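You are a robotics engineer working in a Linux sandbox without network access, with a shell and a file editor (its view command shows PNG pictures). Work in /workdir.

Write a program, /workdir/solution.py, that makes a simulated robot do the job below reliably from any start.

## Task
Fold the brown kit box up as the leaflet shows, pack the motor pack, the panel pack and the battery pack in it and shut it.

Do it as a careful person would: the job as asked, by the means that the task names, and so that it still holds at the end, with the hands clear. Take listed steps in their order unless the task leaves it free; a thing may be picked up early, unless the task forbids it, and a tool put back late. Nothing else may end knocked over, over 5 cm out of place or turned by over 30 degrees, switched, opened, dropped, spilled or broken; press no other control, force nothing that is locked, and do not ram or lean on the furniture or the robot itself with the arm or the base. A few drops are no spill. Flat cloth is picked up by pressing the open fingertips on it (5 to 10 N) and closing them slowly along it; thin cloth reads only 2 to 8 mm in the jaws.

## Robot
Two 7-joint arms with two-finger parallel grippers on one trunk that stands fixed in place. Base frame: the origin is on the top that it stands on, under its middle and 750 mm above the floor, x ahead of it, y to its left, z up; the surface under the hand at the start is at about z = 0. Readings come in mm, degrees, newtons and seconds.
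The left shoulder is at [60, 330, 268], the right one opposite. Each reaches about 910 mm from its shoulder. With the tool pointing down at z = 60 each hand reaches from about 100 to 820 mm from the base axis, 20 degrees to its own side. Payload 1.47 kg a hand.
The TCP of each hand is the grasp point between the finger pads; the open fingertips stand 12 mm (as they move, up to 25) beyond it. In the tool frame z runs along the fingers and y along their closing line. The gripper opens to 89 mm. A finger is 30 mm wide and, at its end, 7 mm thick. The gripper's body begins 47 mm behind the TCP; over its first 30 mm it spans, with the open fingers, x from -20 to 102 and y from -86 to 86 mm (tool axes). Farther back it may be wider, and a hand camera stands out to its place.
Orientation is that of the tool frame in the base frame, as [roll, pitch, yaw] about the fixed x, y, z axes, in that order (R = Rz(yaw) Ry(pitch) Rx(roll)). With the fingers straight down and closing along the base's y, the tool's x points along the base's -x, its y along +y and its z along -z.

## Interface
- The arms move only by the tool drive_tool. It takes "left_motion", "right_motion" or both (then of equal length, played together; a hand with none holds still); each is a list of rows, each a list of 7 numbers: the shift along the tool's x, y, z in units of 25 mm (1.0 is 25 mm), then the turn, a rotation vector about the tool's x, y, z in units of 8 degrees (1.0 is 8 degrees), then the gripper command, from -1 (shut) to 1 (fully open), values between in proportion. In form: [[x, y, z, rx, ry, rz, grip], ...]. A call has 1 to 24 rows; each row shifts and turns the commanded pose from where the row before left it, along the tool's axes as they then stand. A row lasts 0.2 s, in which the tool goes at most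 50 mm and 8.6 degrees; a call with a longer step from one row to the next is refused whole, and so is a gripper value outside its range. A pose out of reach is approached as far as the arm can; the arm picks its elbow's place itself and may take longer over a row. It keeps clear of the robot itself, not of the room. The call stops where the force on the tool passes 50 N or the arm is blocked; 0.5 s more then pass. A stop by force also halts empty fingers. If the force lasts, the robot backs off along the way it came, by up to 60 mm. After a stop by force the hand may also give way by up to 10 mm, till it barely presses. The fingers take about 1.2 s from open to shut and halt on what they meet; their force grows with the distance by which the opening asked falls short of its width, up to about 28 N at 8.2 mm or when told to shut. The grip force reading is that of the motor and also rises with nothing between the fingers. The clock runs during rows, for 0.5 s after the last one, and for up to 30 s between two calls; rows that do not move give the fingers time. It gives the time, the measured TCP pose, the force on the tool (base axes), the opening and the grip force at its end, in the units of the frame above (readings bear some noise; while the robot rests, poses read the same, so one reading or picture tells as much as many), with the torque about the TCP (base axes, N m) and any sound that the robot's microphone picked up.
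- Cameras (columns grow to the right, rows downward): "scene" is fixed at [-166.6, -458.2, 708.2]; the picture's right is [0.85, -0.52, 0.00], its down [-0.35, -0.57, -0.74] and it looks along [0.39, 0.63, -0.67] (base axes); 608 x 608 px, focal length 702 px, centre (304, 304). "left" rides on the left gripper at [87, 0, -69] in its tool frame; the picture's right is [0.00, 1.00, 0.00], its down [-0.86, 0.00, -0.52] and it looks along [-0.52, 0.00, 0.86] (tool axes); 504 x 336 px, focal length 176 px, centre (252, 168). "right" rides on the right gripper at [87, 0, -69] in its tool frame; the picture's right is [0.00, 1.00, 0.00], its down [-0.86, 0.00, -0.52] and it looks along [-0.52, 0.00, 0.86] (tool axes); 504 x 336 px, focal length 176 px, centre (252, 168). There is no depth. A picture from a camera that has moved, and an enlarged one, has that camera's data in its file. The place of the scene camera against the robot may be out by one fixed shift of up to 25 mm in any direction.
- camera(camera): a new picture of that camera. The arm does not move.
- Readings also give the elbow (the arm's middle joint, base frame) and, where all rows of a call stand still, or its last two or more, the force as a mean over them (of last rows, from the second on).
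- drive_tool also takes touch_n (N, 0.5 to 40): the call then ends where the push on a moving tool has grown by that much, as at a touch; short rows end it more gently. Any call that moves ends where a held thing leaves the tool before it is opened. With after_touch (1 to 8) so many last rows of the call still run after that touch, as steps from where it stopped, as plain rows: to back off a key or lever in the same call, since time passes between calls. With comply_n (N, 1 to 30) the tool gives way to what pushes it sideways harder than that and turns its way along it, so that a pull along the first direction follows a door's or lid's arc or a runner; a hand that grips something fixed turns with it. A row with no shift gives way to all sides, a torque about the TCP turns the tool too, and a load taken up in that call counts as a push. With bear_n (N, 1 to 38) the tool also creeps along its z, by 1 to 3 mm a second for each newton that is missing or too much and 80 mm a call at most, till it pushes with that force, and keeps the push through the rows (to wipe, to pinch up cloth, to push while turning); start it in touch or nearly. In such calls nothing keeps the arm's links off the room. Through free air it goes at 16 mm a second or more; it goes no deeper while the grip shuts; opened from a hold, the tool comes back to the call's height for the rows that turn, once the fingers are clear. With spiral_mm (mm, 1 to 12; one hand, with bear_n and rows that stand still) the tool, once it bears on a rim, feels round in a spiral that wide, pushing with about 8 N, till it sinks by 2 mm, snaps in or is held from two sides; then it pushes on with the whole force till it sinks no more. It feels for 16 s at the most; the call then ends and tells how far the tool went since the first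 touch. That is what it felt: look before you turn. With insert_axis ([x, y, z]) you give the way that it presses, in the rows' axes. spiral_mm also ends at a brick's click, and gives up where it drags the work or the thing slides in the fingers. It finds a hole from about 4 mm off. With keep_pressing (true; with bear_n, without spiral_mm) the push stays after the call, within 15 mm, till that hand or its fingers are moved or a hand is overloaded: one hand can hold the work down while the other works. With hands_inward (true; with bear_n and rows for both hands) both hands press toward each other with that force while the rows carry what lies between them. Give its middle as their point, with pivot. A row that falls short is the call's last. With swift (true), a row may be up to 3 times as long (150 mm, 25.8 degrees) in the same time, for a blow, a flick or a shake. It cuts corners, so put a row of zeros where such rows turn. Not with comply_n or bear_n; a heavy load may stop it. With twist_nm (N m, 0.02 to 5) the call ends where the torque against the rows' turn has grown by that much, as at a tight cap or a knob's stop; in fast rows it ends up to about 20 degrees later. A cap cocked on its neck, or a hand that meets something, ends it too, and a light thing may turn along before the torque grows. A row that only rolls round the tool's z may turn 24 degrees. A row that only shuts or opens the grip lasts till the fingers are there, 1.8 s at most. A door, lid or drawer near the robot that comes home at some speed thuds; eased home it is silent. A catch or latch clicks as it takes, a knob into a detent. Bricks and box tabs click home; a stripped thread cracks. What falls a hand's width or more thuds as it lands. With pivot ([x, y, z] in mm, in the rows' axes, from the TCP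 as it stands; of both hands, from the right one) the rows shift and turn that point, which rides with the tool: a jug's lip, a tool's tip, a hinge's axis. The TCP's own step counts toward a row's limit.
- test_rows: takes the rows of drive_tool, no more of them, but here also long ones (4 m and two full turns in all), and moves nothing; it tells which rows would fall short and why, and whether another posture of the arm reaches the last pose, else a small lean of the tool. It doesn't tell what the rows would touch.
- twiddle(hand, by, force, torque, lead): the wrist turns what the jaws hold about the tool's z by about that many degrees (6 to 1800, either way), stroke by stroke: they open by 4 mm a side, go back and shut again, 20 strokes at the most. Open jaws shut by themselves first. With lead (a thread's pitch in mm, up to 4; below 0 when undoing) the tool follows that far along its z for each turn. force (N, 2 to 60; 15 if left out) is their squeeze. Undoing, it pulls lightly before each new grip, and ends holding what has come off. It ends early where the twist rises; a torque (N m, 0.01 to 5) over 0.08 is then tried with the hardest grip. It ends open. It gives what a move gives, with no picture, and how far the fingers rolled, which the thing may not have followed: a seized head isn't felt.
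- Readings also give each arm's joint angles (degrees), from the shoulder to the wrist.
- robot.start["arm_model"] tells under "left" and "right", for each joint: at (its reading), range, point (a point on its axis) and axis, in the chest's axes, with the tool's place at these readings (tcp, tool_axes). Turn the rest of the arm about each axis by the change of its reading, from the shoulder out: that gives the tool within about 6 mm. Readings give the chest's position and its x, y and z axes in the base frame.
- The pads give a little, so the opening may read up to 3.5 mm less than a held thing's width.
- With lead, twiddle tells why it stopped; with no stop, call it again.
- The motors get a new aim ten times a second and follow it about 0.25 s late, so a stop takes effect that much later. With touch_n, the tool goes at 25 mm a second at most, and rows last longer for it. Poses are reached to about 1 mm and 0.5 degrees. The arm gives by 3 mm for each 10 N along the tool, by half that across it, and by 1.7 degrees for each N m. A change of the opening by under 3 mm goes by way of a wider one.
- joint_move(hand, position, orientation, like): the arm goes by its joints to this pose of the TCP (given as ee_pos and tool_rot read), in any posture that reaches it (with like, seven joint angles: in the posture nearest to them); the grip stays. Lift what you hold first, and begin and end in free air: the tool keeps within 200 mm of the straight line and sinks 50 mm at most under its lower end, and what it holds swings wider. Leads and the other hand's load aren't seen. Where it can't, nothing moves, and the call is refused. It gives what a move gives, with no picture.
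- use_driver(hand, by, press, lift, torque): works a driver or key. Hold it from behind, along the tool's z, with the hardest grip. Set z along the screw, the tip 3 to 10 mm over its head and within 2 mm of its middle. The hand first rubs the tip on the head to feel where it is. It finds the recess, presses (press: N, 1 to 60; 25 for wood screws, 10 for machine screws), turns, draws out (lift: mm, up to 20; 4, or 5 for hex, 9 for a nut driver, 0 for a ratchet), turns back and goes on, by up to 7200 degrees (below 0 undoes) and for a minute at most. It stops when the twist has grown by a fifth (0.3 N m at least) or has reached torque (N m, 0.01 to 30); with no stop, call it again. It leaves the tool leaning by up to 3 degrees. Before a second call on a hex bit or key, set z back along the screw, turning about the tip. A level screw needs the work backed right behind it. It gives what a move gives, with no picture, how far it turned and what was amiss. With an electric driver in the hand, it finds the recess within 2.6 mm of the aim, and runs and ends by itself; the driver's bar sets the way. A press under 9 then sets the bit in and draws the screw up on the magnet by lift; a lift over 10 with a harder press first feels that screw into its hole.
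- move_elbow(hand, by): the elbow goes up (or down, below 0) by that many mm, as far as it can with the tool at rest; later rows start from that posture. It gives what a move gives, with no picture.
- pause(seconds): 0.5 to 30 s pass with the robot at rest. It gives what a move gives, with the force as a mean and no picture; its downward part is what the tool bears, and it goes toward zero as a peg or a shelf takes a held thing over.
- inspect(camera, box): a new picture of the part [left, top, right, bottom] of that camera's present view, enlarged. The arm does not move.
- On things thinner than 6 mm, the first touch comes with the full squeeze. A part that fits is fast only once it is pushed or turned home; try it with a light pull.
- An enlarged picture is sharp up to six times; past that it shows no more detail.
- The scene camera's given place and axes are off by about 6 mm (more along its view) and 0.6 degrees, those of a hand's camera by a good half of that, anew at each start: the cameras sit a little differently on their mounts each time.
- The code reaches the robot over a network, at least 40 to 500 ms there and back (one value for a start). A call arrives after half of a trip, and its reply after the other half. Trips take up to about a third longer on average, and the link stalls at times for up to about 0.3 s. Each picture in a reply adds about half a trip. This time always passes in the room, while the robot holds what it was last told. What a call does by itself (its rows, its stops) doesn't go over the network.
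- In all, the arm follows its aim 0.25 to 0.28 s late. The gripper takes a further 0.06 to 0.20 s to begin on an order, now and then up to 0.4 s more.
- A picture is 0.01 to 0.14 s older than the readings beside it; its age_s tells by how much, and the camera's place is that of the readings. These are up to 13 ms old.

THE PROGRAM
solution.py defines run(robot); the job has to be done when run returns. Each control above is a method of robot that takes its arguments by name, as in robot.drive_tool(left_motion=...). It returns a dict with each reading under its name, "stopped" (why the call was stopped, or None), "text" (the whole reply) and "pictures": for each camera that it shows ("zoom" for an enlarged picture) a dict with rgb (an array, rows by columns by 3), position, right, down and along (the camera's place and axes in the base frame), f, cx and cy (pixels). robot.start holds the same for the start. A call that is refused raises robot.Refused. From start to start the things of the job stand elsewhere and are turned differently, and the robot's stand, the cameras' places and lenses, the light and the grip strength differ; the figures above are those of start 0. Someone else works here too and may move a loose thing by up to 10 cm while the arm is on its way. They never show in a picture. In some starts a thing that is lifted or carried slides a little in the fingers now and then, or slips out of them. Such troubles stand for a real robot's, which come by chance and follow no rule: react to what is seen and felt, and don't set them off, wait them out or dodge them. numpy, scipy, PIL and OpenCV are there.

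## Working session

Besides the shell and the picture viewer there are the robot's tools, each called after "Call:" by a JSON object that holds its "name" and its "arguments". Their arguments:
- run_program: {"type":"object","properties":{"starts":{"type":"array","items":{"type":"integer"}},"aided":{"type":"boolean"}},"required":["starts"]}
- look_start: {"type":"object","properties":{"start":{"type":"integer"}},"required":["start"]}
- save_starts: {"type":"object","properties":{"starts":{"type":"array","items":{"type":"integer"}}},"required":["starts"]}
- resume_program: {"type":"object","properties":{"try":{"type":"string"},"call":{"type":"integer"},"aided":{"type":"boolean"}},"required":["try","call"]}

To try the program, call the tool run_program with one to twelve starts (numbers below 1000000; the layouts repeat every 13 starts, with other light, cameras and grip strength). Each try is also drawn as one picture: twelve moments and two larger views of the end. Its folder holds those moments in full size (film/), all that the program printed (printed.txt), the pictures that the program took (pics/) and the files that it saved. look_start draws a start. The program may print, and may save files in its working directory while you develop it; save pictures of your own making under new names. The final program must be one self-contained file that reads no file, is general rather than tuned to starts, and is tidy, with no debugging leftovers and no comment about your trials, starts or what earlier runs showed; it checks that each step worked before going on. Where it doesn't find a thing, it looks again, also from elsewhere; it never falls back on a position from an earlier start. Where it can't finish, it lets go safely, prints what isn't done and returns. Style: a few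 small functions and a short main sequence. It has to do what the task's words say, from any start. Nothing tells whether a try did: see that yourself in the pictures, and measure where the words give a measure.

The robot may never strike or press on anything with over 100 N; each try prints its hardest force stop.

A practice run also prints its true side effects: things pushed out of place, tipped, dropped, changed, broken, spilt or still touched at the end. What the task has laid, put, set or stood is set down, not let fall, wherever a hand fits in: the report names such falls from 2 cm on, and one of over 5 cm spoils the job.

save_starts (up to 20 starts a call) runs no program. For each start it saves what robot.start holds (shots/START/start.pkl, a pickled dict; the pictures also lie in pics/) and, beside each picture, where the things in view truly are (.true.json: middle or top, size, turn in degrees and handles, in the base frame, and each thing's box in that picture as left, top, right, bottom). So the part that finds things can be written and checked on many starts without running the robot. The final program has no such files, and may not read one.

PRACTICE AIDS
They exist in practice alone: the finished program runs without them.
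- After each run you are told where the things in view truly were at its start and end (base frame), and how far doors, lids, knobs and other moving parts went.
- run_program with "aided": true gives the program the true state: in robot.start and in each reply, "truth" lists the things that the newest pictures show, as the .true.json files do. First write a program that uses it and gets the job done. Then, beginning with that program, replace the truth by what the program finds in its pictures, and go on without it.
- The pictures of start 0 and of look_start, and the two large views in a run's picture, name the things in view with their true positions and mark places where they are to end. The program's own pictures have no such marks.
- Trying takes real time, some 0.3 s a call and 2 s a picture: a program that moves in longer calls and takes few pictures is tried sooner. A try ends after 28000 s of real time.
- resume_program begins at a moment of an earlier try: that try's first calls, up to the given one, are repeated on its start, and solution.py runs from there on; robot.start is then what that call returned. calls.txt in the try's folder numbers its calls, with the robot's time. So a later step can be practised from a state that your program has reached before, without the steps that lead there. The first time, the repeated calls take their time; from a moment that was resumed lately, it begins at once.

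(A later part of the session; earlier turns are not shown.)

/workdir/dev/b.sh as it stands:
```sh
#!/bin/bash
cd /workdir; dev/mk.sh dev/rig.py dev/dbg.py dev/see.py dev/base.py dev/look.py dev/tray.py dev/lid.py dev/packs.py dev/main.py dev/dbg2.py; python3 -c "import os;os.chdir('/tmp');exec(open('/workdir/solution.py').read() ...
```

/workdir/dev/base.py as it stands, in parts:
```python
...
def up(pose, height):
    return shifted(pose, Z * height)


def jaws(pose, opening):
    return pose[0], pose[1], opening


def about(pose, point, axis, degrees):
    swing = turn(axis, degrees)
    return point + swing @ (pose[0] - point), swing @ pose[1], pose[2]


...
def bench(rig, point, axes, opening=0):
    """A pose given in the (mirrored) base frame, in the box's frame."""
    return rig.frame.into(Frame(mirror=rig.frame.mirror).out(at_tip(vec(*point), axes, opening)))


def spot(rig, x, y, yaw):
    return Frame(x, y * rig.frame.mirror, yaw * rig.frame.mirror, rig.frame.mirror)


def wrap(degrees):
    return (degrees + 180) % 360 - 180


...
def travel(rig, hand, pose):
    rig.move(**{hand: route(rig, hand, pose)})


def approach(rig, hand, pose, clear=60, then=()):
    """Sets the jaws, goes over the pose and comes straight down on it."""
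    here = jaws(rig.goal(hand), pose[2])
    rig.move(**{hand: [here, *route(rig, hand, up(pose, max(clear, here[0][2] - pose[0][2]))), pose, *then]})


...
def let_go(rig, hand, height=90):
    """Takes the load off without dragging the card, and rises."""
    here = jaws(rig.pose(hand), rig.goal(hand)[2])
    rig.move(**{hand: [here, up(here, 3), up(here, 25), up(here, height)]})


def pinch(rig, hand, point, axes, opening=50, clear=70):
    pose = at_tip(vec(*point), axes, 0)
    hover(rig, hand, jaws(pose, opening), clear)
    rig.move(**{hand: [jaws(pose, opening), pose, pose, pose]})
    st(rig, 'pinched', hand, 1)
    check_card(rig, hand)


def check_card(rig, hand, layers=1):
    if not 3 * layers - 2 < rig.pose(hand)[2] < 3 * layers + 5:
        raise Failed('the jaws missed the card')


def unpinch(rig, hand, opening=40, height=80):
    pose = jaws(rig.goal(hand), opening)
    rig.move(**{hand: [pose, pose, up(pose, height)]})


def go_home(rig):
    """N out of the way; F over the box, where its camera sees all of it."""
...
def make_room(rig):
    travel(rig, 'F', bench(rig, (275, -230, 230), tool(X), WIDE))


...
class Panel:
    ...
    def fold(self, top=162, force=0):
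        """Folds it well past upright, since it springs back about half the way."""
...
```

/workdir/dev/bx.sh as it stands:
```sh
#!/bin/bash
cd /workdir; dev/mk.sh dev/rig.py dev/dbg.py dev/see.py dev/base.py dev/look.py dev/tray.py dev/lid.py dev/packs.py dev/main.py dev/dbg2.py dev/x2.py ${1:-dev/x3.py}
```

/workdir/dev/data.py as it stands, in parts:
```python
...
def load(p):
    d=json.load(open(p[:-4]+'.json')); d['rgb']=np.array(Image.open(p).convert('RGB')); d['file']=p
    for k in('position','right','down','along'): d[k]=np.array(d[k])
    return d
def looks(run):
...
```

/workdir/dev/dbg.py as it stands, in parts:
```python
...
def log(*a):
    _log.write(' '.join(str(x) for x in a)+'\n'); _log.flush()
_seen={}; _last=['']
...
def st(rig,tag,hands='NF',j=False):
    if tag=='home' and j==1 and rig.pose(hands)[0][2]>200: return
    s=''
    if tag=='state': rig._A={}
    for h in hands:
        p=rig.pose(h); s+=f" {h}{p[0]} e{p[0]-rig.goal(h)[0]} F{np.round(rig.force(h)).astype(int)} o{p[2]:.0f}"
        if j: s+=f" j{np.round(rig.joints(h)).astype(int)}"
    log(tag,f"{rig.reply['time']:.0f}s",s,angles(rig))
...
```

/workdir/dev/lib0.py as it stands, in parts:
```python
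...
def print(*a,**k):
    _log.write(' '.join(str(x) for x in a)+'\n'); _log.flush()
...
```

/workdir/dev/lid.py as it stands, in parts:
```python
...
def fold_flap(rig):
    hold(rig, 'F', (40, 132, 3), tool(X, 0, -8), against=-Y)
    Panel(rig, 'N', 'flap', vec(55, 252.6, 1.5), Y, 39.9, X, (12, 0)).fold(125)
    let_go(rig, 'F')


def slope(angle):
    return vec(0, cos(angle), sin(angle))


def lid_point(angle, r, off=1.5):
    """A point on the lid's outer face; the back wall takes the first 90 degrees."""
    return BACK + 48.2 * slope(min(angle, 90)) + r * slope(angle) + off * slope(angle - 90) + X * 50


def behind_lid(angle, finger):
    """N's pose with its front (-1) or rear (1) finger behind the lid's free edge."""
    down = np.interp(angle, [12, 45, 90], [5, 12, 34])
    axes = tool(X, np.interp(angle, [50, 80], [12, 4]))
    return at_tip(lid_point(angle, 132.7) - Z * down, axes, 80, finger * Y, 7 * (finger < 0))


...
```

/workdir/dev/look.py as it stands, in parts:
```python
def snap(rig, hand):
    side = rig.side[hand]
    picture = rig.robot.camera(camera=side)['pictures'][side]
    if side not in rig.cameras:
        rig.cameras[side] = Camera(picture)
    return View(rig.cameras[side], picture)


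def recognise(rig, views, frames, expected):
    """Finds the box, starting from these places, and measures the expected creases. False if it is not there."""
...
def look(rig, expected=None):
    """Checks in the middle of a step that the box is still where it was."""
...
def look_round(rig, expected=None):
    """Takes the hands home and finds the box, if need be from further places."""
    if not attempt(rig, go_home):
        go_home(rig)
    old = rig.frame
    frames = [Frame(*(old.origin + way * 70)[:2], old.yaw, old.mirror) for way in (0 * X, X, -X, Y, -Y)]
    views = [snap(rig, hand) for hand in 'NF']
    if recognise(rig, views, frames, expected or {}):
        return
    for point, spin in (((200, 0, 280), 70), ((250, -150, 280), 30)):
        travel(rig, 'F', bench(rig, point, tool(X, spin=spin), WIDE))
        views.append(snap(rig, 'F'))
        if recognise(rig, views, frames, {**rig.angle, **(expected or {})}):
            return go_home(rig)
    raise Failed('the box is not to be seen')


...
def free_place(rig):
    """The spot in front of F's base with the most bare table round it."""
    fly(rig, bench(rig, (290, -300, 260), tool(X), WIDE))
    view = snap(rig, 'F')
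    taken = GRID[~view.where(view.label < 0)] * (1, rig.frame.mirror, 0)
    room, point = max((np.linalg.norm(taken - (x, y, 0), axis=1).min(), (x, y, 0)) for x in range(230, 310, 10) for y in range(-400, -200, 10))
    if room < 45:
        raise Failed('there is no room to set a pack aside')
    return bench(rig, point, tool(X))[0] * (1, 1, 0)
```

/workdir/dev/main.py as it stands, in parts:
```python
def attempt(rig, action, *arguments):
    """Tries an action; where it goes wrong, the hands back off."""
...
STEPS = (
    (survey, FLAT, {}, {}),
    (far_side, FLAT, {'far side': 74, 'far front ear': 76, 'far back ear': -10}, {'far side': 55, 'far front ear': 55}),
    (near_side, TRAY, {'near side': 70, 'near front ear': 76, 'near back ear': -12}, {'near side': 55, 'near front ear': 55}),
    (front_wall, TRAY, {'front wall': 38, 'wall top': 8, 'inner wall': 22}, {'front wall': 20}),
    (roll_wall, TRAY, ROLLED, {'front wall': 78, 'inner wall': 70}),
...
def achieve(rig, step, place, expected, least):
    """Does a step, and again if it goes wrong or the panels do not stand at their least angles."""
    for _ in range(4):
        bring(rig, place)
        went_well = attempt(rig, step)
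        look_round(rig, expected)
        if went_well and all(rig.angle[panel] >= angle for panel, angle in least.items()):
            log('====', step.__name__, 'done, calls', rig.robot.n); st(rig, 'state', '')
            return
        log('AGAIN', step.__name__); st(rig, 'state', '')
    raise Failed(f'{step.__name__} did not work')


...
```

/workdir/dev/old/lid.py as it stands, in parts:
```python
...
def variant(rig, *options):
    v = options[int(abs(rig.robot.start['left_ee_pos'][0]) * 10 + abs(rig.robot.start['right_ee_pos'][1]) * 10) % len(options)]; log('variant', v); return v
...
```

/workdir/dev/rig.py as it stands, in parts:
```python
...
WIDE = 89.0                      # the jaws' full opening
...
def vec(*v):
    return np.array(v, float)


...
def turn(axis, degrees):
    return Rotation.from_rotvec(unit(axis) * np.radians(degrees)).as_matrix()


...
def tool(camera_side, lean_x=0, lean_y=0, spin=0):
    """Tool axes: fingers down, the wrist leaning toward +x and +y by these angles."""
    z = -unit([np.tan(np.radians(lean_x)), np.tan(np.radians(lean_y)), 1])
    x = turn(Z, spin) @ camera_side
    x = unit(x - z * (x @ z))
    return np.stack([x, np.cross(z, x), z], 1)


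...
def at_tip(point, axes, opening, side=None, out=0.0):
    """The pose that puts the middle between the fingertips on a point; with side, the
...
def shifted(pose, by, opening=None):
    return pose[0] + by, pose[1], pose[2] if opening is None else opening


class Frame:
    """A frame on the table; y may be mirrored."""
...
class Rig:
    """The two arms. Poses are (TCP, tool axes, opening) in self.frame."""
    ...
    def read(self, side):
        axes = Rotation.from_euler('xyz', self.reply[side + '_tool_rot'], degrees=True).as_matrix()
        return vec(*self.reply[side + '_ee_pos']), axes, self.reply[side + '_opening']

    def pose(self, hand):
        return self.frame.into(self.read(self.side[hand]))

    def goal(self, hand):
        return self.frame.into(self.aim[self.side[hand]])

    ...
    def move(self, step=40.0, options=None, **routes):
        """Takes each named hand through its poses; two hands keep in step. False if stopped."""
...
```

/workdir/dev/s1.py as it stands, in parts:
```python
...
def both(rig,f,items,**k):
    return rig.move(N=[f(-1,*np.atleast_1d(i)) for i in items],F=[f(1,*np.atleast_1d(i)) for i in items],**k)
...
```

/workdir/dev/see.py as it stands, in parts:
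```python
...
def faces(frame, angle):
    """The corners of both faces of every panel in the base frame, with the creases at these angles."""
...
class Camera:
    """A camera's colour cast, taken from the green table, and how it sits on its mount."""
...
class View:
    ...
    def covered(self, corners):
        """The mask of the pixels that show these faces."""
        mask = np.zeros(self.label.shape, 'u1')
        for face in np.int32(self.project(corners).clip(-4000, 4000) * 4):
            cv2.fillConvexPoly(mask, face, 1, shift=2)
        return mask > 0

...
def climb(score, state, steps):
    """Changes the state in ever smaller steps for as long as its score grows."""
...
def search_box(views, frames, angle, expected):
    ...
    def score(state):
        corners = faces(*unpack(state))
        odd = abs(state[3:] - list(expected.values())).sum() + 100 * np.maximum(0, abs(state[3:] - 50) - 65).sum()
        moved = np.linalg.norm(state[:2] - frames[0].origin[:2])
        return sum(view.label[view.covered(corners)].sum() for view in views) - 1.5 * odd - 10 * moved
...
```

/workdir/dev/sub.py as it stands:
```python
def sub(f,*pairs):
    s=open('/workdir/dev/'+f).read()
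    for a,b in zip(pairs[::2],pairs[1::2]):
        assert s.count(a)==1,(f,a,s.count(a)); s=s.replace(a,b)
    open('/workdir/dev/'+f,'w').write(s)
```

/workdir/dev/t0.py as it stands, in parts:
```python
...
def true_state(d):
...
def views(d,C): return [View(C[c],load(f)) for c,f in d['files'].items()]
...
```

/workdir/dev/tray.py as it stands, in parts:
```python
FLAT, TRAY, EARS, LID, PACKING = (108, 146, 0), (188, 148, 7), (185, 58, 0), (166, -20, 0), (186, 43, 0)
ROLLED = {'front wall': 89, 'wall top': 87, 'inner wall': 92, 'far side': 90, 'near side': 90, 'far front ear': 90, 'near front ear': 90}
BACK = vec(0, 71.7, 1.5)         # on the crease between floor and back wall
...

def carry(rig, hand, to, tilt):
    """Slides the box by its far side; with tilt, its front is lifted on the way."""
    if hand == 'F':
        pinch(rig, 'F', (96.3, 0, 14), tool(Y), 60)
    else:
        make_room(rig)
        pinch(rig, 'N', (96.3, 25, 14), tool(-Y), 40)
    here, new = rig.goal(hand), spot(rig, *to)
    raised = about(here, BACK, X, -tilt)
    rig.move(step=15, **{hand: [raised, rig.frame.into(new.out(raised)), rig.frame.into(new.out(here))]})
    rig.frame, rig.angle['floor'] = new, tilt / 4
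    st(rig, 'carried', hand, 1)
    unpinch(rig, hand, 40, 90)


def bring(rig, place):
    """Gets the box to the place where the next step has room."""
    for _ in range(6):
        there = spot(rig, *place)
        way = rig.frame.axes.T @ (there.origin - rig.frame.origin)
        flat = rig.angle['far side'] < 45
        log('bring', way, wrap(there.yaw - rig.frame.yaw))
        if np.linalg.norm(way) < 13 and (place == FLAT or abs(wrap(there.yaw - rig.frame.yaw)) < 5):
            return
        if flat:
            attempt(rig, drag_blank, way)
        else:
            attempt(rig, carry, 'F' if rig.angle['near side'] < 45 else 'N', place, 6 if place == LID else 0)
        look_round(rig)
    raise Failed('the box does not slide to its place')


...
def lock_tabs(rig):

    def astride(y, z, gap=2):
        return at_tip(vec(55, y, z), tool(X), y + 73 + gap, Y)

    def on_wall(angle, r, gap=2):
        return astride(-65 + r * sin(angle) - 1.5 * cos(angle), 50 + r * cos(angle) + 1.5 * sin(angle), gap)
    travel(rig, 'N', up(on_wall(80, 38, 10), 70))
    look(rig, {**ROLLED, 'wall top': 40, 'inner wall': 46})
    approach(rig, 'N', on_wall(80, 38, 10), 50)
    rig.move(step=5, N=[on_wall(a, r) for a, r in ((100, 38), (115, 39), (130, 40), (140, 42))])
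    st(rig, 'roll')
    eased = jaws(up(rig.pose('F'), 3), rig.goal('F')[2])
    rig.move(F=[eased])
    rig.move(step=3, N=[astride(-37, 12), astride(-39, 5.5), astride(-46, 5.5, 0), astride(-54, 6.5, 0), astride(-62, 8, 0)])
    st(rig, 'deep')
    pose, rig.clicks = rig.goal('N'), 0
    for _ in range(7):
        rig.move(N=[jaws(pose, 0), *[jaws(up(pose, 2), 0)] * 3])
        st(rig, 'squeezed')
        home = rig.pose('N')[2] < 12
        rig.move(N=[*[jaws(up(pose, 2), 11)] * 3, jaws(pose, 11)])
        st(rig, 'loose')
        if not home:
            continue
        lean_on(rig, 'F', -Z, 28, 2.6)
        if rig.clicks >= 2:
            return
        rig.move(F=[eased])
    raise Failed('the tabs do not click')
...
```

```bash
cd /workdir; cat dev/data.py dev/t0.py; cat dev/mk.sh; ls runs/061_start28/pics | head -5; ls runs/061_start28/pics | wc -l; wc -l runs/061_start28/looks.jsonl; grep -h "BIGERR" runs/061_start{26,27,28,29,30,33,34,35,36}/log.txt | cut -c1-150 | head -60
```

```text
import json,glob,os,numpy as np
from PIL import Image
def load(p):
    d=json.load(open(p[:-4]+'.json')); d['rgb']=np.array(Image.open(p).convert('RGB')); d['file']=p
    for k in('position','right','down','along'): d[k]=np.array(d[k])
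    return d
def looks(run):
    fs=[f for f in sorted(glob.glob(f'/workdir/runs/{run}/pics/*.png'),key=lambda f:int(os.path.basename(f).split('_')[0])) if not os.path.basename(f).startswith('000')]
    out=[];i=0
    for l in open(f'/workdir/runs/{run}/looks.jsonl'):
        d=json.loads(l); P={}
        for cam,pos in d['pics'].items():
            if i>=len(fs): return out
            assert fs[i].endswith(cam+'.png'),(fs[i],cam)
            P[cam]=fs[i]; i+=1
        d['files']=P; out.append(d)
    return out
def sheet(ims,cols,path='/tmp/m.png',scale=1):
    h=max(i.shape[0] for i in ims); w=max(i.shape[1] for i in ims)
    S=np.zeros((h*((len(ims)+cols-1)//cols),w*cols,3),np.uint8)
    for k,i in enumerate(ims): S[k//cols*h:k//cols*h+i.shape[0],k%cols*w:k%cols*w+i.shape[1]]=i
    I=Image.fromarray(S)
    if scale!=1: I=I.resize((int(I.width*scale),int(I.height*scale)),Image.LANCZOS)
    I.save(path)
import sys; sys.path.insert(0,'/workdir/dev')
from data import *
import cv2,time,collections
np.set_printoptions(precision=1,suppress=True,linewidth=200)
for f in('rig','base','see'): exec(open(f'/workdir/dev/{f}.py').read())
def true_state(d):
    T=d['truth']; t=T['brown kit box']; m=1 if cos(t['yaw'])>0 else -1
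    fr=Frame(t['centre'][0],t['centre'][1],wrap(t['yaw']-(180 if m<0 else 0)),m); A={n:0 for n in PANELS}
    for n,t2 in T.items():
        if 'now' in t2:
            w=n.replace('lid wing','wing').replace('lid flap','flap').split()
            if w[0] in('left','right'): w[0]='far' if (w[0]=='right')==(m>0) else 'near'
            A[' '.join(w)]=t2['now'] if abs(t2['now'])>2 else 0
    A['floor']=t['tilt']; A['back wall']=A['back wall']-t['tilt'] if A['back wall']>t['tilt']+3 else 0
    return fr,A
def cameras(L): return {c:Camera(load(f)) for c,f in L[0]['files'].items()}
def views(d,C): return [View(C[c],load(f)) for c,f in d['files'].items()]
def draw(v,corners,k=3,box=None):
    im=cv2.resize(v.picture['rgb'],None,fx=k,fy=k,interpolation=cv2.INTER_CUBIC)
    for f in v.project(corners): cv2.polylines(im,[np.round(((f+.5)*k-.5)*16).astype(np.int32)],True,(255,255,0),1,cv2.LINE_AA,4)
    p=v.rim[:,:2]/v.rim[:,2:]*v.picture['f']+(v.picture['cx'],v.picture['cy'])
    for q in p*k: im[min(int(q[1]),im.shape[0]-1),min(int(q[0]),im.shape[1]-1)]=(255,0,0)
    return im
def calibrate(L,C):
    S=[i for i,d in enumerate(L) if d['by'][0]=='survey']; S=[S[0]-1,*S[:6]]
    V=[v for i in S for v in views(L[i],C)]; fr,A=true_state(L[S[-1]])
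    f2,_=fit_box(V,fr,A,[C['left'],C['right']]); return V,fr,f2,A
#!/bin/bash
cd /workdir; cat "$@" > solution.py; python3 -m py_compile solution.py
000_left.json
000_left.png
000_right.json
000_right.png
000_scene.json
360
177 runs/061_start28/looks.jsonl
  see look True err[ 4.  -3.4] -0.2 BIGERR moved [ 3.5 -1.9] 
  see look True err[-5.2 -4. ] -0.2 BIGERR moved [-5.4 -4.1] 
  see look True err[-0.1  4.2] -0.4 BIGERR moved [-0.2  2.7] 
  see look_round True err[ 2.1 36. ] -1.8 BIGERR moved [ 4.2 33.9] 
  see look_round True err[ 3.2 37.1] -0.4 BIGERR moved [ 1.8 34.8] 
  see look_round True err[ 2.5 37.6] -3.0 BIGERR moved [ 2.7 34.7] 
  see look_round True err[ 2.3 36.5] -1.1 BIGERR moved [ 1.3 34.2] 
  see look_round True err[ 2.6 36.2] -2.0 BIGERR moved [ 2.3 33.5] 
  see look_round True err[ 1.8 37.6] -0.8 BIGERR moved [ 0.3 34.8] 
  see look_round True err[2.1 3.3] -0.5 BIGERR moved [-0.7  0.8] 
  see look True err[3.7 1.9] -0.4 BIGERR moved [ 1.6 -1.4] 
  see look_round True err[2.4 2.8] -0.2 BIGERR moved [-51.6 -11.9] 
  see look True err[4.4 1.8] -0.1 BIGERR moved [ 2. -1.] 
  see look True err[ 1.2 -4. ] 0.2 BIGERR moved [-0.9 -6.7] 
  see look True err[1.2 3.9] -0.1 BIGERR moved [0.3 3.7] 
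  see look_round True err[ 1.8 22.9] -0.2 BIGERR moved [ 2.3 19.9] 
  see look_round True err[ 1.5 21.5] -0.2 BIGERR moved [ 1.4 18.7] 
  see look_round True err[ 1.4 21.9] -0.2 BIGERR moved [ 1.1 19.4] 
  see look_round True err[ 1.8 25. ] -0.2 BIGERR moved [ 1.5 22. ] 
  see look_round True err[ 1.7 21.1] -0.1 BIGERR moved [ 1.  18.4] 
  see look_round True err[ 1.7 24.6] -0.1 BIGERR moved [ 1.6 21.4] 
  see look True err[1.8 8.2] -0.5 BIGERR moved [ 3.5 15.4] fw=82/90 wt=54/40 iw=44/49 fs=94/90 ns=89/90 ffe=90/90 nfe=90/90
  see look True err[0.2 4.9] 0.3 BIGERR moved [0.9 3.4] 
  see look_round True err[-0.3  7. ] 0.4 BIGERR moved [-15.1 -50. ] bw=56/48 lid=27/35 flap=78/69
  see look_round False err[0. 4.] 0.0 BIGERR moved [0. 0.] 
  see look_round True err[ 0.1 45.5] -0.3 BIGERR moved [ 1.3 42.5] floor=15/0 fw=-9/89 wt=69/87 iw=88/92 bw=23/13 lid=76/68 flap=75/69 fs=100/90 ffe=9
  see look True err[ 0.9 18.6] 0.6 BIGERR moved [  0.5 -26.9] 
  see look_round True err[-0.2 45.7] -0.4 BIGERR moved [-0.4 27.2] 
  see look True err[ 1.1 17.2] 0.6 BIGERR moved [  1.  -28.5] 
  see look_round True err[-0.1 45.4] -0.3 BIGERR moved [-0.5 28.2] 
  see look True err[ 1.5 17.5] 0.7 BIGERR moved [  1.3 -27.9] 
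  see look_round True err[-0.1 45. ] -0.2 BIGERR moved [-0.9 27.5] 
  see look True err[ 0.7 16.3] 0.5 BIGERR moved [  0.6 -28.6] 
  see look_round True err[-0.5 45. ] -0.3 BIGERR moved [-0.6 28.7] 
  see look True err[ 0.  21.6] 0.1 BIGERR moved [  0.4 -23.4] 
  see look_round True err[-0.3 45.1] -0.2 BIGERR moved [-0.  23.5] 
  see look True err[-3.7  3.9] -0.3 BIGERR moved [-3.6  5.4] 
  see look True err[0.3 4. ] 0.4 BIGERR moved [0.5 2.3] 
  see look_round True err[-0.1 16.9] 0.3 BIGERR moved [-2.5 -5.1] bw=47/49 lid=44/36 flap=59/66
  see look True err[2.3 1.7] 1.9 BIGERR moved [  2.4 -15.2] 
  see look_round True err[ 0.1 15.8] 0.4 BIGERR moved [-1.8 14.2] 
  see look_round True err[ 0.8 42.1] -0.3 BIGERR moved [ 3.9 36.1] 
  see look_round True err[ 0.9 39.5] -0.3 BIGERR moved [-0.9 37.8] 
  see look_round True err[ 1.3 42. ] -0.2 BIGERR moved [-0.6 40.4] 
  see look_round True err[ 0.6 41.3] -0.3 BIGERR moved [-1.3 39.9] 
  see look_round True err[ 0.9 41.5] -0.3 BIGERR moved [-1.3 40.3] 
  see look True err[ 1.7 -3.8] 0.4 BIGERR moved [-0.3 -3.8] 
  see look True err[-0.4 -3.9] -0.3 BIGERR moved [-2.3 -3.3] 
  see look_round True err[-2.4  6.9] -0.4 BIGERR moved [ 0.6 -3.1] 
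  see look True err[-4.5  1.4] 0.2 BIGERR moved [-3.4  1.8] 
  see look True err[-3.9  2.1] -0.2 BIGERR moved [-2.3  1.6] 
  see look True err[-1.   9.5] 1.5 BIGERR moved [1.1 9.7] 
  see look True err[ 1.2 -3.5] -0.4 BIGERR moved [1.  2.5] fw=95/90 wt=33/39 iw=51/48 fs=84/90 ns=90/90 ffe=92/90 nfe=90/90
  see look True err[2.  4.3] -0.3 BIGERR moved [1.5 3.6] 
  see look_round True err[1.1 5.1] 0.4 BIGERR moved [ -9.3 -34.2] bw=55/48 lid=31/37 flap=73/65
  see look_round True err[ 0.2 30. ] 3.9 BIGERR moved [ 3.2 28. ] 
  see look_round True err[-0.9 32.1] 3.8 BIGERR moved [ 0.7 29.9] 
  see look_round True err[-0.2 27.5] 4.2 BIGERR moved [-0.1 25.5] 
  see look_round True err[ 0.9 30.8] 3.7 BIGERR moved [ 1.7 28.8] 
  see look_round True err[ 1.2 32.8] 3.0 BIGERR moved [ 2.2 30.3] 
```

```bash
cd /workdir; cat > /tmp/t1.py <<'E'
exec(open('/workdir/dev/t0.py').read())
for run in ['061_start%d'%s for s in (32,26,27,28,29,30,33,34,35,36)]+['060_start14','060_start21']:
    L=looks(run); C={}
    for d in L[:2]:
        for c,f in d['files'].items(): C[c]=Camera(load(f))
    fr,A=true_state(L[3]); A={n:0 for n in A}
    for name,sl in(('first',L[:2]),('home',L[2:4])):
        V=[v for d in sl for v in views(d,C)]
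        def score(s):
            c=faces(Frame(*s,1),A); return sum(v.label[v.covered(c)].sum() for v in V)
        yaw=fr.yaw+(180 if fr.mirror<0 else 0); o=fr.origin; o2=o+turn(Z,yaw)@Y*117
        a=climb(score,vec(*o[:2],yaw),[2,2,1]); b=climb(score,vec(*o2[:2],yaw+180),[2,2,1])
        print(run,name,int(a[0]),int(b[0]),a[1],b[1])
E
python3 /tmp/t1.py
```

```text
061_start32 first 23193 22218 [122. 188. 175.] [107.8  73.4 351. ]
061_start32 home 42541 40229 [118. 184. 175.] [105.8  73.4 352. ]
061_start26 first 26320 24975 [167. 148.   0.] [167. 263. 182.]
061_start26 home 43659 41424 [165. 152.   1.] [161. 265. 183.]
061_start27 first 29068 27502 [184. 152. -16.] [212.2 264.5 167. ]
061_start27 home 49154 46281 [182. 152. -16.] [210.2 266.5 167. ]
061_start28 first 32041 29995 [ 164. -143.  -11.] [182.3 -28.6 172. ]
061_start28 home 39531 36821 [ 164. -139.  -11.] [184.3 -26.6 170. ]
061_start29 first 28640 27299 [174. 145. -12.] [194.3 257.4 170. ]
061_start29 home 48775 45869 [174. 143. -12.] [192.3 255.4 171. ]
061_start30 first 31294 29349 [ 148. -152.  -22.] [185.8 -43.5 161. ]
061_start30 home 37658 35088 [ 152. -148.  -22.] [195.8 -41.5 158. ]
061_start33 first 17434 16583 [  64. -152.  184.] [  68.1 -266.8  359. ]
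061_start33 home 35698 33574 [  70. -150.  183.] [  72.1 -266.8  360. ]
061_start34 first 25686 24441 [ 151. -142.  183.] [ 155.2 -256.7  360. ]
061_start34 home 43625 41361 [ 153. -144.  184.] [ 155.2 -260.7  360. ]
061_start35 first 26852 25146 [ 195. -169.  161.] [ 154.9 -277.6  338. ]
061_start35 home 45797 42922 [ 195. -163.  162.] [ 158.9 -269.6  340. ]
061_start36 first 17430 16662 [  69. -180.  189.] [  81.3 -291.9  365. ]
061_start36 home 36895 34466 [  71. -176.  188.] [  83.3 -289.9  365. ]
060_start14 first 28669 27331 [180. 146. -16.] [210.2 258.5 166. ]
060_start14 home 48657 45993 [182. 150. -16.] [208.2 260.5 168. ]
060_start21 first 25622 24276 [ 149. -142.  184.] [ 153.2 -256.7  360. ]
060_start21 home 44396 41655 [ 151. -140.  184.] [ 155.2 -254.7  361. ]
```

```bash
cd /workdir; mkdir -p dev/old/v061; cp dev/*.py dev/old/v061/; cat > /tmp/e.py <<'E'
exec(open('dev/sub.py').read())
sub('see.py',"moved = np.linalg.norm(state[:2] - frames[0].origin[:2])","moved = min(35, np.linalg.norm(state[:2] - frames[0].origin[:2]))")
sub('look.py',"for x in range(230, 310, 10) for y in range(-400, -200, 10))","for x in range(230, 320, 10) for y in range(-400, -200, 10) if np.hypot(x - 60, y + 330) > 215)",
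'''    views = [snap(rig, hand) for hand in 'NF']
    if recognise(rig, views, frames, expected or {}):
        return
''','''    views, expected = [snap(rig, hand) for hand in 'NF'], expected or {}
    if {**rig.angle, **expected}['back wall'] > 18:
        expected = {name: expected.get(name, rig.angle[name]) for name in ('back wall', 'lid', 'flap')}
        travel(rig, 'F', bench(rig, (235, 20, 220), tool(X), WIDE))
        views.append(snap(rig, 'F'))
        go_home(rig)
    if recognise(rig, views, frames, expected):
        return
''',"{**rig.angle, **(expected or {})}","{**rig.angle, **expected}")
sub('tray.py','''def carry(rig, hand, to, tilt):
    """Slides the box by its far side; with tilt, its front is lifted on the way."""
    if hand == 'F':
        pinch(rig, 'F', (96.3, 0, 14), tool(Y), 60)
    else:
        make_room(rig)
        pinch(rig, 'N', (96.3, 25, 14), tool(-Y), 40)
    here, new = rig.goal(hand), spot(rig, *to)
    raised = about(here, BACK, X, -tilt)
''','''def carry(rig, to):
    """Slides the box by a wall; toward the packs' board its front is lifted on the way."""
    hand, tilt = 'F', 6 * (to == LID)
    if rig.angle['near side'] < 45:
        pinch(rig, hand, (96.3, 0, 14), tool(Y), 60)
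    elif rig.angle['back wall'] > 18:
        pinch(rig, hand, (20, -68, 30), tool(X), 36, layers=3)
    else:
        hand = 'N'
        make_room(rig)
        pinch(rig, hand, (96.3, 25, 14), tool(-Y), 40)
    here, new = rig.goal(hand), spot(rig, *to)
    raised = about(here, BACK, X, -tilt)
''',"attempt(rig, carry, 'F' if rig.angle['near side'] < 45 else 'N', place, 6 if place == LID else 0)","attempt(rig, carry, place)",
"""    look(rig, {**ROLLED, 'wall top': 40, 'inner wall': 46})
""","""    rig.angle.update(ROLLED)
    look(rig, {'wall top': 40, 'inner wall': 46})
""",
"    for _ in range(7):\n        rig.move(N=[jaws(pose, 0)","    for loose in (9.5, 8, 11, 6.5, 9.5, 8, 5):\n        rig.move(N=[jaws(pose, 0)",
"[*[jaws(up(pose, 2), 11)] * 3, jaws(pose, 11)]","[*[jaws(up(pose, 2), loose)] * 3, jaws(pose, loose)]",
"    unpinch(rig, hand, 40, 90)\n","    unpinch(rig, hand, 36, 90)\n")
sub('base.py',"opening=50, clear=70):","opening=50, clear=70, layers=1):","    check_card(rig, hand)\n\n\ndef check","    check_card(rig, hand, layers)\n\n\ndef check")
s=open('dev/lid.py').read()
s=s[:s.index('def behind_lid')]
s=s.replace(".fold(125)",".fold({65:125,77:147,92:175}[rig.R])")
s+='''def behind_lid(angle, opening):
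    """N's pose behind the lid's free edge: with open jaws the rear finger pushes, else both."""
    down = np.interp(angle, [12, 45, 90], [5, 12, 34])
    axes = tool(X, np.interp(angle, [50, 80], [12, 4]))
    return at_tip(lid_point(angle, 132.7) - Z * down, axes, opening, Y, 0 if opening else -7)


def raise_lid(rig, start, opening):
    approach(rig, 'N', shifted(behind_lid(start, opening), Y * 16), 70)
    st(rig, 'behind', 'N', 1)
    rig.move(step=15, N=[behind_lid(a, opening) for a in [*range(start, 90, 6), 90]])
    st(rig, 'upright')


def back_wall(rig):
    hold(rig, 'F', (-40, -25, 3), tool(X, 0, -5), 15)
    if rig.angle['back wall'] < 12:
        pinch(rig, 'N', (55, 252.6, 14), tool(X, 12), 56, 60)
        start = rig.goal('N')

        def at(angle):
            taut = Z * min(8, angle)
            return shifted(about(start, vec(0, 252.6, 1.5), X, max(0, angle + rig.R - 115) * .9), 180.9 * (slope(angle) - Y) + taut)
        rig.move(step=20, N=[at(a) for a in range(5, 66, 5)])
        st(rig, 'lifted', 'NF')
        rig.move(N=[at(a) for a in range(60, 19, -8)])
        unpinch(rig, 'N', 80, 60)
        st(rig, 'let go', 'N')
    raise_lid(rig, 12, 80)
    rig.move(N=[shifted(behind_lid(90, 80), -4 * Y)] * 8)
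    st(rig, 'held', 'N')
    rig.move(step=20, N=[*[behind_lid(a, 80) for a in range(84, 29, -6)], *[shifted(behind_lid(30, 80), vec(0, 16, z)) for z in (0, 120)]])
    let_go(rig, 'F')


def on_lid(angle, r, x=0, deep=0):
    """N's shut fingers on the lid, at r from its crease."""
    lean = min(22, angle - 90, max(0, 178 - angle))
    return at_tip(lid_point(angle, r, 1.5 - deep) + X * x, tool(X, 6, lean), 0, -Y, 7)


def on_flap(angle, flap, x, camera, r=22):
    point = lid_point(angle, 132.7, 0) + r * slope(angle + flap) + 1.5 * slope(angle + flap - 90)
    return at_tip(point + X * (x - 50), tool(camera, 0, -23), 0, Y, 7)


def leave_wall(rig):
    here = jaws(rig.pose('F'), 0)
    rig.move(F=[here, up(here, 5), shifted(here, vec(0, -28, 8)), shifted(here, vec(0, -40, 30))])
    st(rig, 'F gone', 'NF', 1)


def press_home(rig):
    let_go(rig, 'N', 60)
    st(rig, 'free', 'N')
    top = at_tip(vec(20, -35, 51), tool(X), 0)
    approach(rig, 'N', up(top, 35), 20)
    rig.move(options={'touch_n': 12}, N=[up(top, -4)])
    st(rig, 'home', 'N')
    let_go(rig, 'N')


def shut_lid(rig):
    log('VARIANT', rig.variant, rig.R)
    (shut_s if rig.variant[0] == 'S' else shut_h)(rig, int(rig.variant[1:]))


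def shut_s(rig, r):
    hold(rig, 'F', (45, -69, 55), tool(-X, 0, -23), 12)
    raise_lid(rig, 30, 0)
    rig.move(step=15, N=[on_lid(a, np.interp(a, [90, 114], [98, r])) for a in range(94, 115, 4)])
    st(rig, '114')
    rig.move(step=15, N=[on_lid(a, r) for a in range(120, 145, 6)])
    st(rig, 'over', 'NF', 1)
    leave_wall(rig)
    rig.move(step=10, N=[on_lid(149, r), on_lid(154, r, 0, .5)], F=[on_flap(154, 35, 45, -X)])
    st(rig, '154')
    for a, f in ((154, 60), (154, 85), (155, 108), (160, 108), (164, 104), (167, 100)):
        rig.move(step=6, N=[on_lid(a, r, 0, np.interp(f, [60, 100], [.5, 2]))], F=[on_flap(a, f, 45, -X)])
        st(rig, f'{a} {f}')
    rig.move(step=3, N=[on_lid(171, r, 0, 3)])
    st(rig, '171')
    rig.move(step=15, F=[shifted(rig.goal('F'), vec(0, y, z)) for y, z in ((-15, 2), (-45, 30))])
    st(rig, 'F off')
    rig.move(step=3, N=[on_lid(177, r, 0, 2)])
    st(rig, '177', 'N')
    make_room(rig)
    press_home(rig)


def shut_h(rig, r):
    hold(rig, 'F', (-20, -69, 55), tool(X, 0, -23), 12)
    raise_lid(rig, 30, 0)
    rig.move(step=15, N=[on_lid(a, np.interp(a, [90, 114], [98, r]), np.interp(a, [90, 114], [0, 15])) for a in range(94, 115, 4)])
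    st(rig, '114')
    rig.move(step=15, N=[on_lid(a, r, 15) for a in range(120, 145, 6)])
    st(rig, 'over', 'NF', 1)
    leave_wall(rig)
    rig.move(F=[shifted(on_flap(144, 30, -20, X), -20 * Y), on_flap(144, 30, -20, X)])
    rig.move(step=6, F=[on_flap(144, f, -20, X) for f in (50, 70, 92)])
    st(rig, 'taken', 'NF', 1)
    here = jaws(rig.pose('N'), 0)
    brace = at_tip(vec(-20, 73, 25), tool(X, 5), 0, -Y, 7)
    rig.move(step=8, N=[shifted(here, vec(0, 10, 14))])
    st(rig, 'N gone')
    rig.move(N=[shifted(brace, vec(50, 30, 75)), shifted(brace, vec(0, 30, 0))])
    rig.move(step=6, N=[brace])
    st(rig, 'braced', 'NF', 1)
    for a, f in ((150, 100), (156, 108), (160, 108), (164, 104), (167, 100)):
        rig.move(step=6, F=[on_flap(a, f, -20, X)])
        st(rig, f'{a} {f}')
    rig.move(step=15, F=[shifted(rig.goal('F'), vec(0, y, z)) for y, z in ((-15, 0), (-45, 30))])
    st(rig, 'F off')
    make_room(rig)
    rig.move(N=[shifted(brace, 10 * Y)])
    press_home(rig)
'''
open('dev/lid.py','w').write(s)
open('dev/dbg2.py','a').write('''
_find_blank=find_blank
def find_blank(rig):
    _find_blank(rig); c=_seen['brown kit box']['centre']
    k=int(np.argmin([np.hypot(c[0]-x,c[1]-y)+abs(wrap(w-_seen['brown kit box']['yaw'])) for x,y,w in((163,152,0),(180,150,-16),(164,-141,-12),(174,145,-12),(152,-148,-22),(175,171,-4),(120,182,175),(70,-152,-177),(151,-144,-176),(195,-161,161),(73,-180,-172),(158,107,7),(99,-163,20))]))
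    rig.variant,rig.R=[('S50',65),('H70',65),('S50',65),('S50',77),('H70',65),('S40',65),('H70',77),('S50',77),('S50',92),('H70',77),('S50',65),('H70',65),('S50',65)][k]
    STEPS[9][2]['flap']=rig.R
    print(k,rig.variant,rig.R)
''')
E
python3 /tmp/e.py && dev/b.sh && cat > dev/x3.py <<'E'
def run(robot):
    rig=Rig(robot); find_blank(rig)
    rig.frame=spot(rig,*PACKING)
    global look,hold,raise_lid,press_home
    rig.R=65
    def hold(rig,hand,point,axes,force=0): approach(rig,hand,at_tip(vec(*point),axes,0),62)
    for f,r in((shut_s,50),(shut_h,70),(shut_s,40)):
        log('-----',f.__name__); attempt(rig,f,r); go_home(rig)
    travel(rig, 'F', bench(rig, (235, 20, 220), tool(X), WIDE)); go_home(rig)
E
dev/bx.sh
```

```text
(no output)
```

Call:
{"name": "run_program", "arguments": {"starts": [0,8], "aided": true}}

```text
start 0: the program ran to its end; ended at 195 s after 97 calls; force stops 0; side effects: none; picture: runs/064_start0/film.png
truly, at the start (base frame, mm): brown kit box middle [163.0, 152.0, 2.0], turned 0.0 degrees; motor pack middle [318.0, -121.0, 22.0], turned 127.0 degrees; brown kit box inside top [163.0, 154.0, 3.0], turned 0.0 degrees; panel pack middle [252.0, -162.0, 17.0], turned 118.0 degrees; box leaflet middle [420.0, 187.0, 133.0], turned -88.0 degrees; pack board middle [252.0, -162.0, 4.0], turned 122.0 degrees; brown kit box right front ear middle [284.0, 56.0, 2.0], turned to -0.0 degrees (shut 90.0, open 0.0); brown kit box right side middle [284.0, 153.0, 2.0], turned to 0.0 degrees (shut 90.0, open 0.0); brown kit box right back ear middle [283.0, 248.0, 2.0], turned to 0.0 degrees (shut 90.0, open 0.0); brown kit box inner wall middle [164.0, 2.0, 2.0], turned to 0.0 degrees (shut 90.0, open 0.0);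 brown kit box wall top middle [164.0, 29.0, 2.0], turned to -0.0 degrees (shut 90.0, open 0.0); brown kit box right lid wing middle [272.0, 342.0, 2.0], turned to 0.0 degrees (shut 90.0, open 0.0); brown kit box front wall middle [164.0, 57.0, 2.0], turned to -0.0 degrees (shut 90.0, open 0.0)
truly, at the end (base frame, mm): brown kit box middle [163.0, 152.0, 2.0], turned 0.0 degrees; motor pack middle [318.0, -121.0, 22.0], turned 127.0 degrees; brown kit box inside top [163.0, 154.0, 3.0], turned 0.0 degrees; panel pack middle [252.0, -162.0, 17.0], turned 118.0 degrees; battery pack middle [186.0, -203.0, 18.0], turned 130.0 degrees; brown kit box front wall middle [164.0, 57.0, 2.0], turned to -0.0 degrees (shut 90.0, open 0.0); brown kit box wall top middle [164.0, 29.0, 2.0], turned to -0.0 degrees (shut 90.0, open 0.0); brown kit box inner wall middle [164.0, 2.0, 2.0], turned to 0.0 degrees (shut 90.0, open 0.0); brown kit box right front ear middle [284.0, 56.0, 2.0], turned to -0.0 degrees (shut 90.0, open 0.0); brown kit box right side middle [284.0, 153.0, 2.0], turned to 0.0 degrees (shut 90.0, open 0.0); brown kit box left front ear middle [43.0, 54.0, 2.0], turned to -0.0 degrees (shut 90.0, open 0.0); brown kit box left side middle [42.0, 151.0, 2.0], turned to 0.0 degrees (shut 90.0, open 0.0); brown kit box back wall middle [162.0, 248.0, 2.0], turned to -0.0 degrees (shut 90.0, open 0.0); box leaflet middle [420.0, 187.0, 133.0], turned -88.0 degrees; brown kit box right back ear middle [283.0, 248.0, 2.0], turned to 0.0 degrees (shut 90.0, open 0.0); brown kit box left back ear middle [42.0, 247.0, 2.0], turned to 0.0 degrees (shut 90.0, open 0.0)
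truly, parts that move: brown kit box right front ear turns from 90 (shut) to 0 (open) degrees: -0 at the start, -0 to -0 on the way, -0 at the end; brown kit box right side turns from 90 (shut) to 0 (open) degrees: 0 at the start, 0 to 0 on the way, 0 at the end; brown kit box right back ear turns from 90 (shut) to 0 (open) degrees: 0 at the start, 0 to 0 on the way, 0 at the end; brown kit box inner wall turns from 90 (shut) to 0 (open) degrees: 0 at the start, 0 to 0 on the way, 0 at the end; brown kit box wall top turns from 90 (shut) to 0 (open) degrees: -0 at the start, -0 to -0 on the way, -0 at the end; brown kit box right lid wing turns from 90 (shut) to 0 (open) degrees: 0 at the start, 0 to 0 on the way, 0 at the end; brown kit box front wall turns from 90 (shut) to 0 (open) degrees: -0 at the start, -0 to -0 on the way, -0 at the end; brown kit box lid turns from 90 (shut) to 0 (open) degrees: 0 at the start, 0 to 0 on the way, 0 at the end
0 S50 65

start 8: the program ran to its end; ended at 203 s after 97 calls; force stops 0; side effects: none; picture: runs/064_start8/film.png
truly, at the start (base frame, mm): brown kit box middle [151.0, -144.0, 2.0], turned -176.0 degrees; motor pack middle [200.0, 269.0, 22.0], turned -178.0 degrees; brown kit box inside top [151.0, -146.0, 3.0], turned -176.0 degrees; panel pack middle [195.0, 191.0, 17.0], turned 173.0 degrees; battery pack middle [191.0, 114.0, 18.0], turned -175.0 degrees; brown kit box left side middle [271.0, -137.0, 2.0], turned to 0.0 degrees (shut 90.0, open 0.0); brown kit box left back ear middle [277.0, -232.0, 2.0], turned to 0.0 degrees (shut 90.0, open 0.0); brown kit box left front ear middle [265.0, -40.0, 2.0], turned to -0.0 degrees (shut 90.0, open 0.0); brown kit box left lid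 wing middle [273.0, -326.0, 2.0], turned to 0.0 degrees (shut 90.0, open 0.0); brown kit box back wall middle [157.0, -240.0, 2.0], turned to -0.0 degrees (shut 90.0, open 0.0); brown kit box front wall middle [145.0, -49.0, 2.0], turned to -0.0 degrees (shut 90.0, open 0.0); brown kit box lid middle [162.0, -330.0, 2.0], turned to 0.0 degrees (shut 90.0, open 0.0); brown kit box wall top middle [143.0, -21.0, 2.0], turned to -0.0 degrees (shut 90.0, open 0.0); brown kit box inner wall middle [142.0, 5.0, 2.0], turned to 0.0 degrees (shut 90.0, open 0.0); pack board middle [195.0, 191.0, 4.0], turned 177.0 degrees; brown kit box lid flap middle [168.0, -416.0, 2.0], turned to 0.0 degrees (shut 90.0, open 0.0)
truly, at the end (base frame, mm): brown kit box middle [151.0, -144.0, 2.0], turned -176.0 degrees; motor pack middle [200.0, 269.0, 22.0], turned -178.0 degrees; brown kit box inside top [151.0, -146.0, 3.0], turned -176.0 degrees; panel pack middle [195.0, 191.0, 17.0], turned 173.0 degrees; battery pack middle [191.0, 114.0, 18.0], turned -175.0 degrees; brown kit box front wall middle [145.0, -49.0, 2.0], turned to -0.0 degrees (shut 90.0, open 0.0); brown kit box wall top middle [143.0, -21.0, 2.0], turned to -0.0 degrees (shut 90.0, open 0.0); brown kit box inner wall middle [142.0, 5.0, 2.0], turned to 0.0 degrees (shut 90.0, open 0.0); brown kit box left front ear middle [265.0, -40.0, 2.0], turned to -0.0 degrees (shut 90.0, open 0.0); brown kit box left side middle [271.0, -137.0, 2.0], turned to 0.0 degrees (shut 90.0, open 0.0); brown kit box right front ear middle [25.0, -54.0, 2.0], turned to -0.0 degrees (shut 90.0, open 0.0); brown kit box back wall middle [157.0, -240.0, 2.0], turned to -0.0 degrees (shut 90.0, open 0.0); brown kit box right side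 middle [31.0, -152.0, 2.0], turned to 0.0 degrees (shut 90.0, open 0.0); brown kit box left back ear middle [277.0, -232.0, 2.0], turned to 0.0 degrees (shut 90.0, open 0.0); brown kit box right back ear middle [37.0, -247.0, 2.0], turned to 0.0 degrees (shut 90.0, open 0.0); brown kit box left lid wing middle [273.0, -326.0, 2.0], turned to 0.0 degrees (shut 90.0, open 0.0)
truly, parts that move: brown kit box left side turns from 90 (shut) to 0 (open) degrees: 0 at the start, 0 to 0 on the way, 0 at the end; brown kit box left back ear turns from 90 (shut) to 0 (open) degrees: 0 at the start, 0 to 0 on the way, 0 at the end; brown kit box left front ear turns from 90 (shut) to 0 (open) degrees: -0 at the start, -0 to -0 on the way, -0 at the end; brown kit box left lid wing turns from 90 (shut) to 0 (open) degrees: 0 at the start, 0 to 0 on the way, 0 at the end; brown kit box back wall turns from 90 (shut) to 0 (open) degrees: -0 at the start, -0 to -0 on the way, -0 at the end; brown kit box front wall turns from 90 (shut) to 0 (open) degrees: -0 at the start, -0 to -0 on the way, -0 at the end; brown kit box lid turns from 90 (shut) to 0 (open) degrees: 0 at the start, 0 to 0 on the way, 0 at the end; brown kit box wall top turns from 90 (shut) to 0 (open) degrees: -0 at the start, -0 to -0 on the way, -0 at the end
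8 S50 92
```

```bash
cd /workdir; grep -v "^  see" runs/064_start0/log.txt | sed 's/ e\[[^]]*\]//g; s/ F\[[-0-9 ]*\] o/ o/g; s/box\[.*//; s/  */ /g' | grep "j\[\|!\|TROU\|---" | cut -c1-200; grep "!\|TROU" runs/064_start8/log.txt | cut -c1-200
```

```text
reset 18s F[ -0.5 -85.7 231.3] o88 j[ 62 -24 12 145 15 42 -26] 
----- shut_s
behind 28s N[ 54.1 253.3 105.7] o0 j[ 50 -54 -46 169 -33 71 37] 
over 37s N[ 53.1 48.2 100.5] o0 j[ 79 -36 -45 172 -8 26 44] F[ 45.9 -78.7 77.6] o0 j[ 95 -19 -43 170 10 6 -138] 
F gone 38s N[ 52.9 48.1 100.3] o0 j[ 79 -36 -45 172 -8 26 44] F[ 46.1 -118.3 105.9] o0 j[ 73 -34 -30 175 -1 19 -135] 
----- shut_h
behind 81s N[ 53.2 252.5 106. ] o0 j[ 60 -63 -56 167 -42 79 47] 
over 90s N[ 68.4 31.2 111.1] o0 j[ 93 -40 -61 166 -27 30 58] F[-19.6 -79.7 78. ] o0 j[ 42 -24 39 170 74 19 11] 
F gone 93s N[ 68.2 31.1 111.3] o0 j[ 93 -40 -61 166 -27 30 58] F[ -20.5 -119.6 107.8] o0 j[ 83 -50 -42 181 -38 26 80] 
taken 96s N[ 68.3 31.2 111.3] o0 j[ 93 -40 -61 166 -27 30 58] F[-20.4 -66.1 129.7] o0 j[ 96 -38 -39 171 -32 22 86] 
braced 102s N[-17.1 79.2 49.5] o0 j[ 93 -29 -44 173 -28 35 77] F[-20.4 -66.2 129.8] o0 j[ 96 -38 -39 171 -32 22 86] 
reset 132s F[ -0.4 23.4 231.2] o89 j[ 69 -22 1 144 9 42 -26] 
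----- shut_s
behind 142s N[ 54.1 252.1 105.7] o0 j[ 67 -74 -62 166 -49 88 54] 
over 150s N[52.8 55.2 95. ] o0 j[ 94 -53 -72 169 -51 37 72] F[ 44.8 -78.5 78. ] o0 j[ 98 -21 -48 170 0 6 -131] 
F gone 152s N[52.5 55.1 95.1] o0 j[ 94 -53 -72 169 -51 37 72] F[ 46.6 -118.3 108.4] o0 j[ 76 -36 -37 174 -10 20 -129] 
```

```bash
cd /workdir; sed -i 's/shifted(here, vec(0, -28, 8)), shifted(here, vec(0, -40, 30))/shifted(here, vec(0, -26, 10)), shifted(here, vec(0, -32, 35))/' dev/lid.py; sed -i 's/    for _ in range(4):\n        bring/XX/' dev/main.py; python3 - <<'E'
exec(open('dev/sub.py').read())
sub('main.py',"    for _ in range(4):","    for _ in range(2 if step is shut_lid else 4):")
E
dev/b.sh
```

```text
(no output)
```

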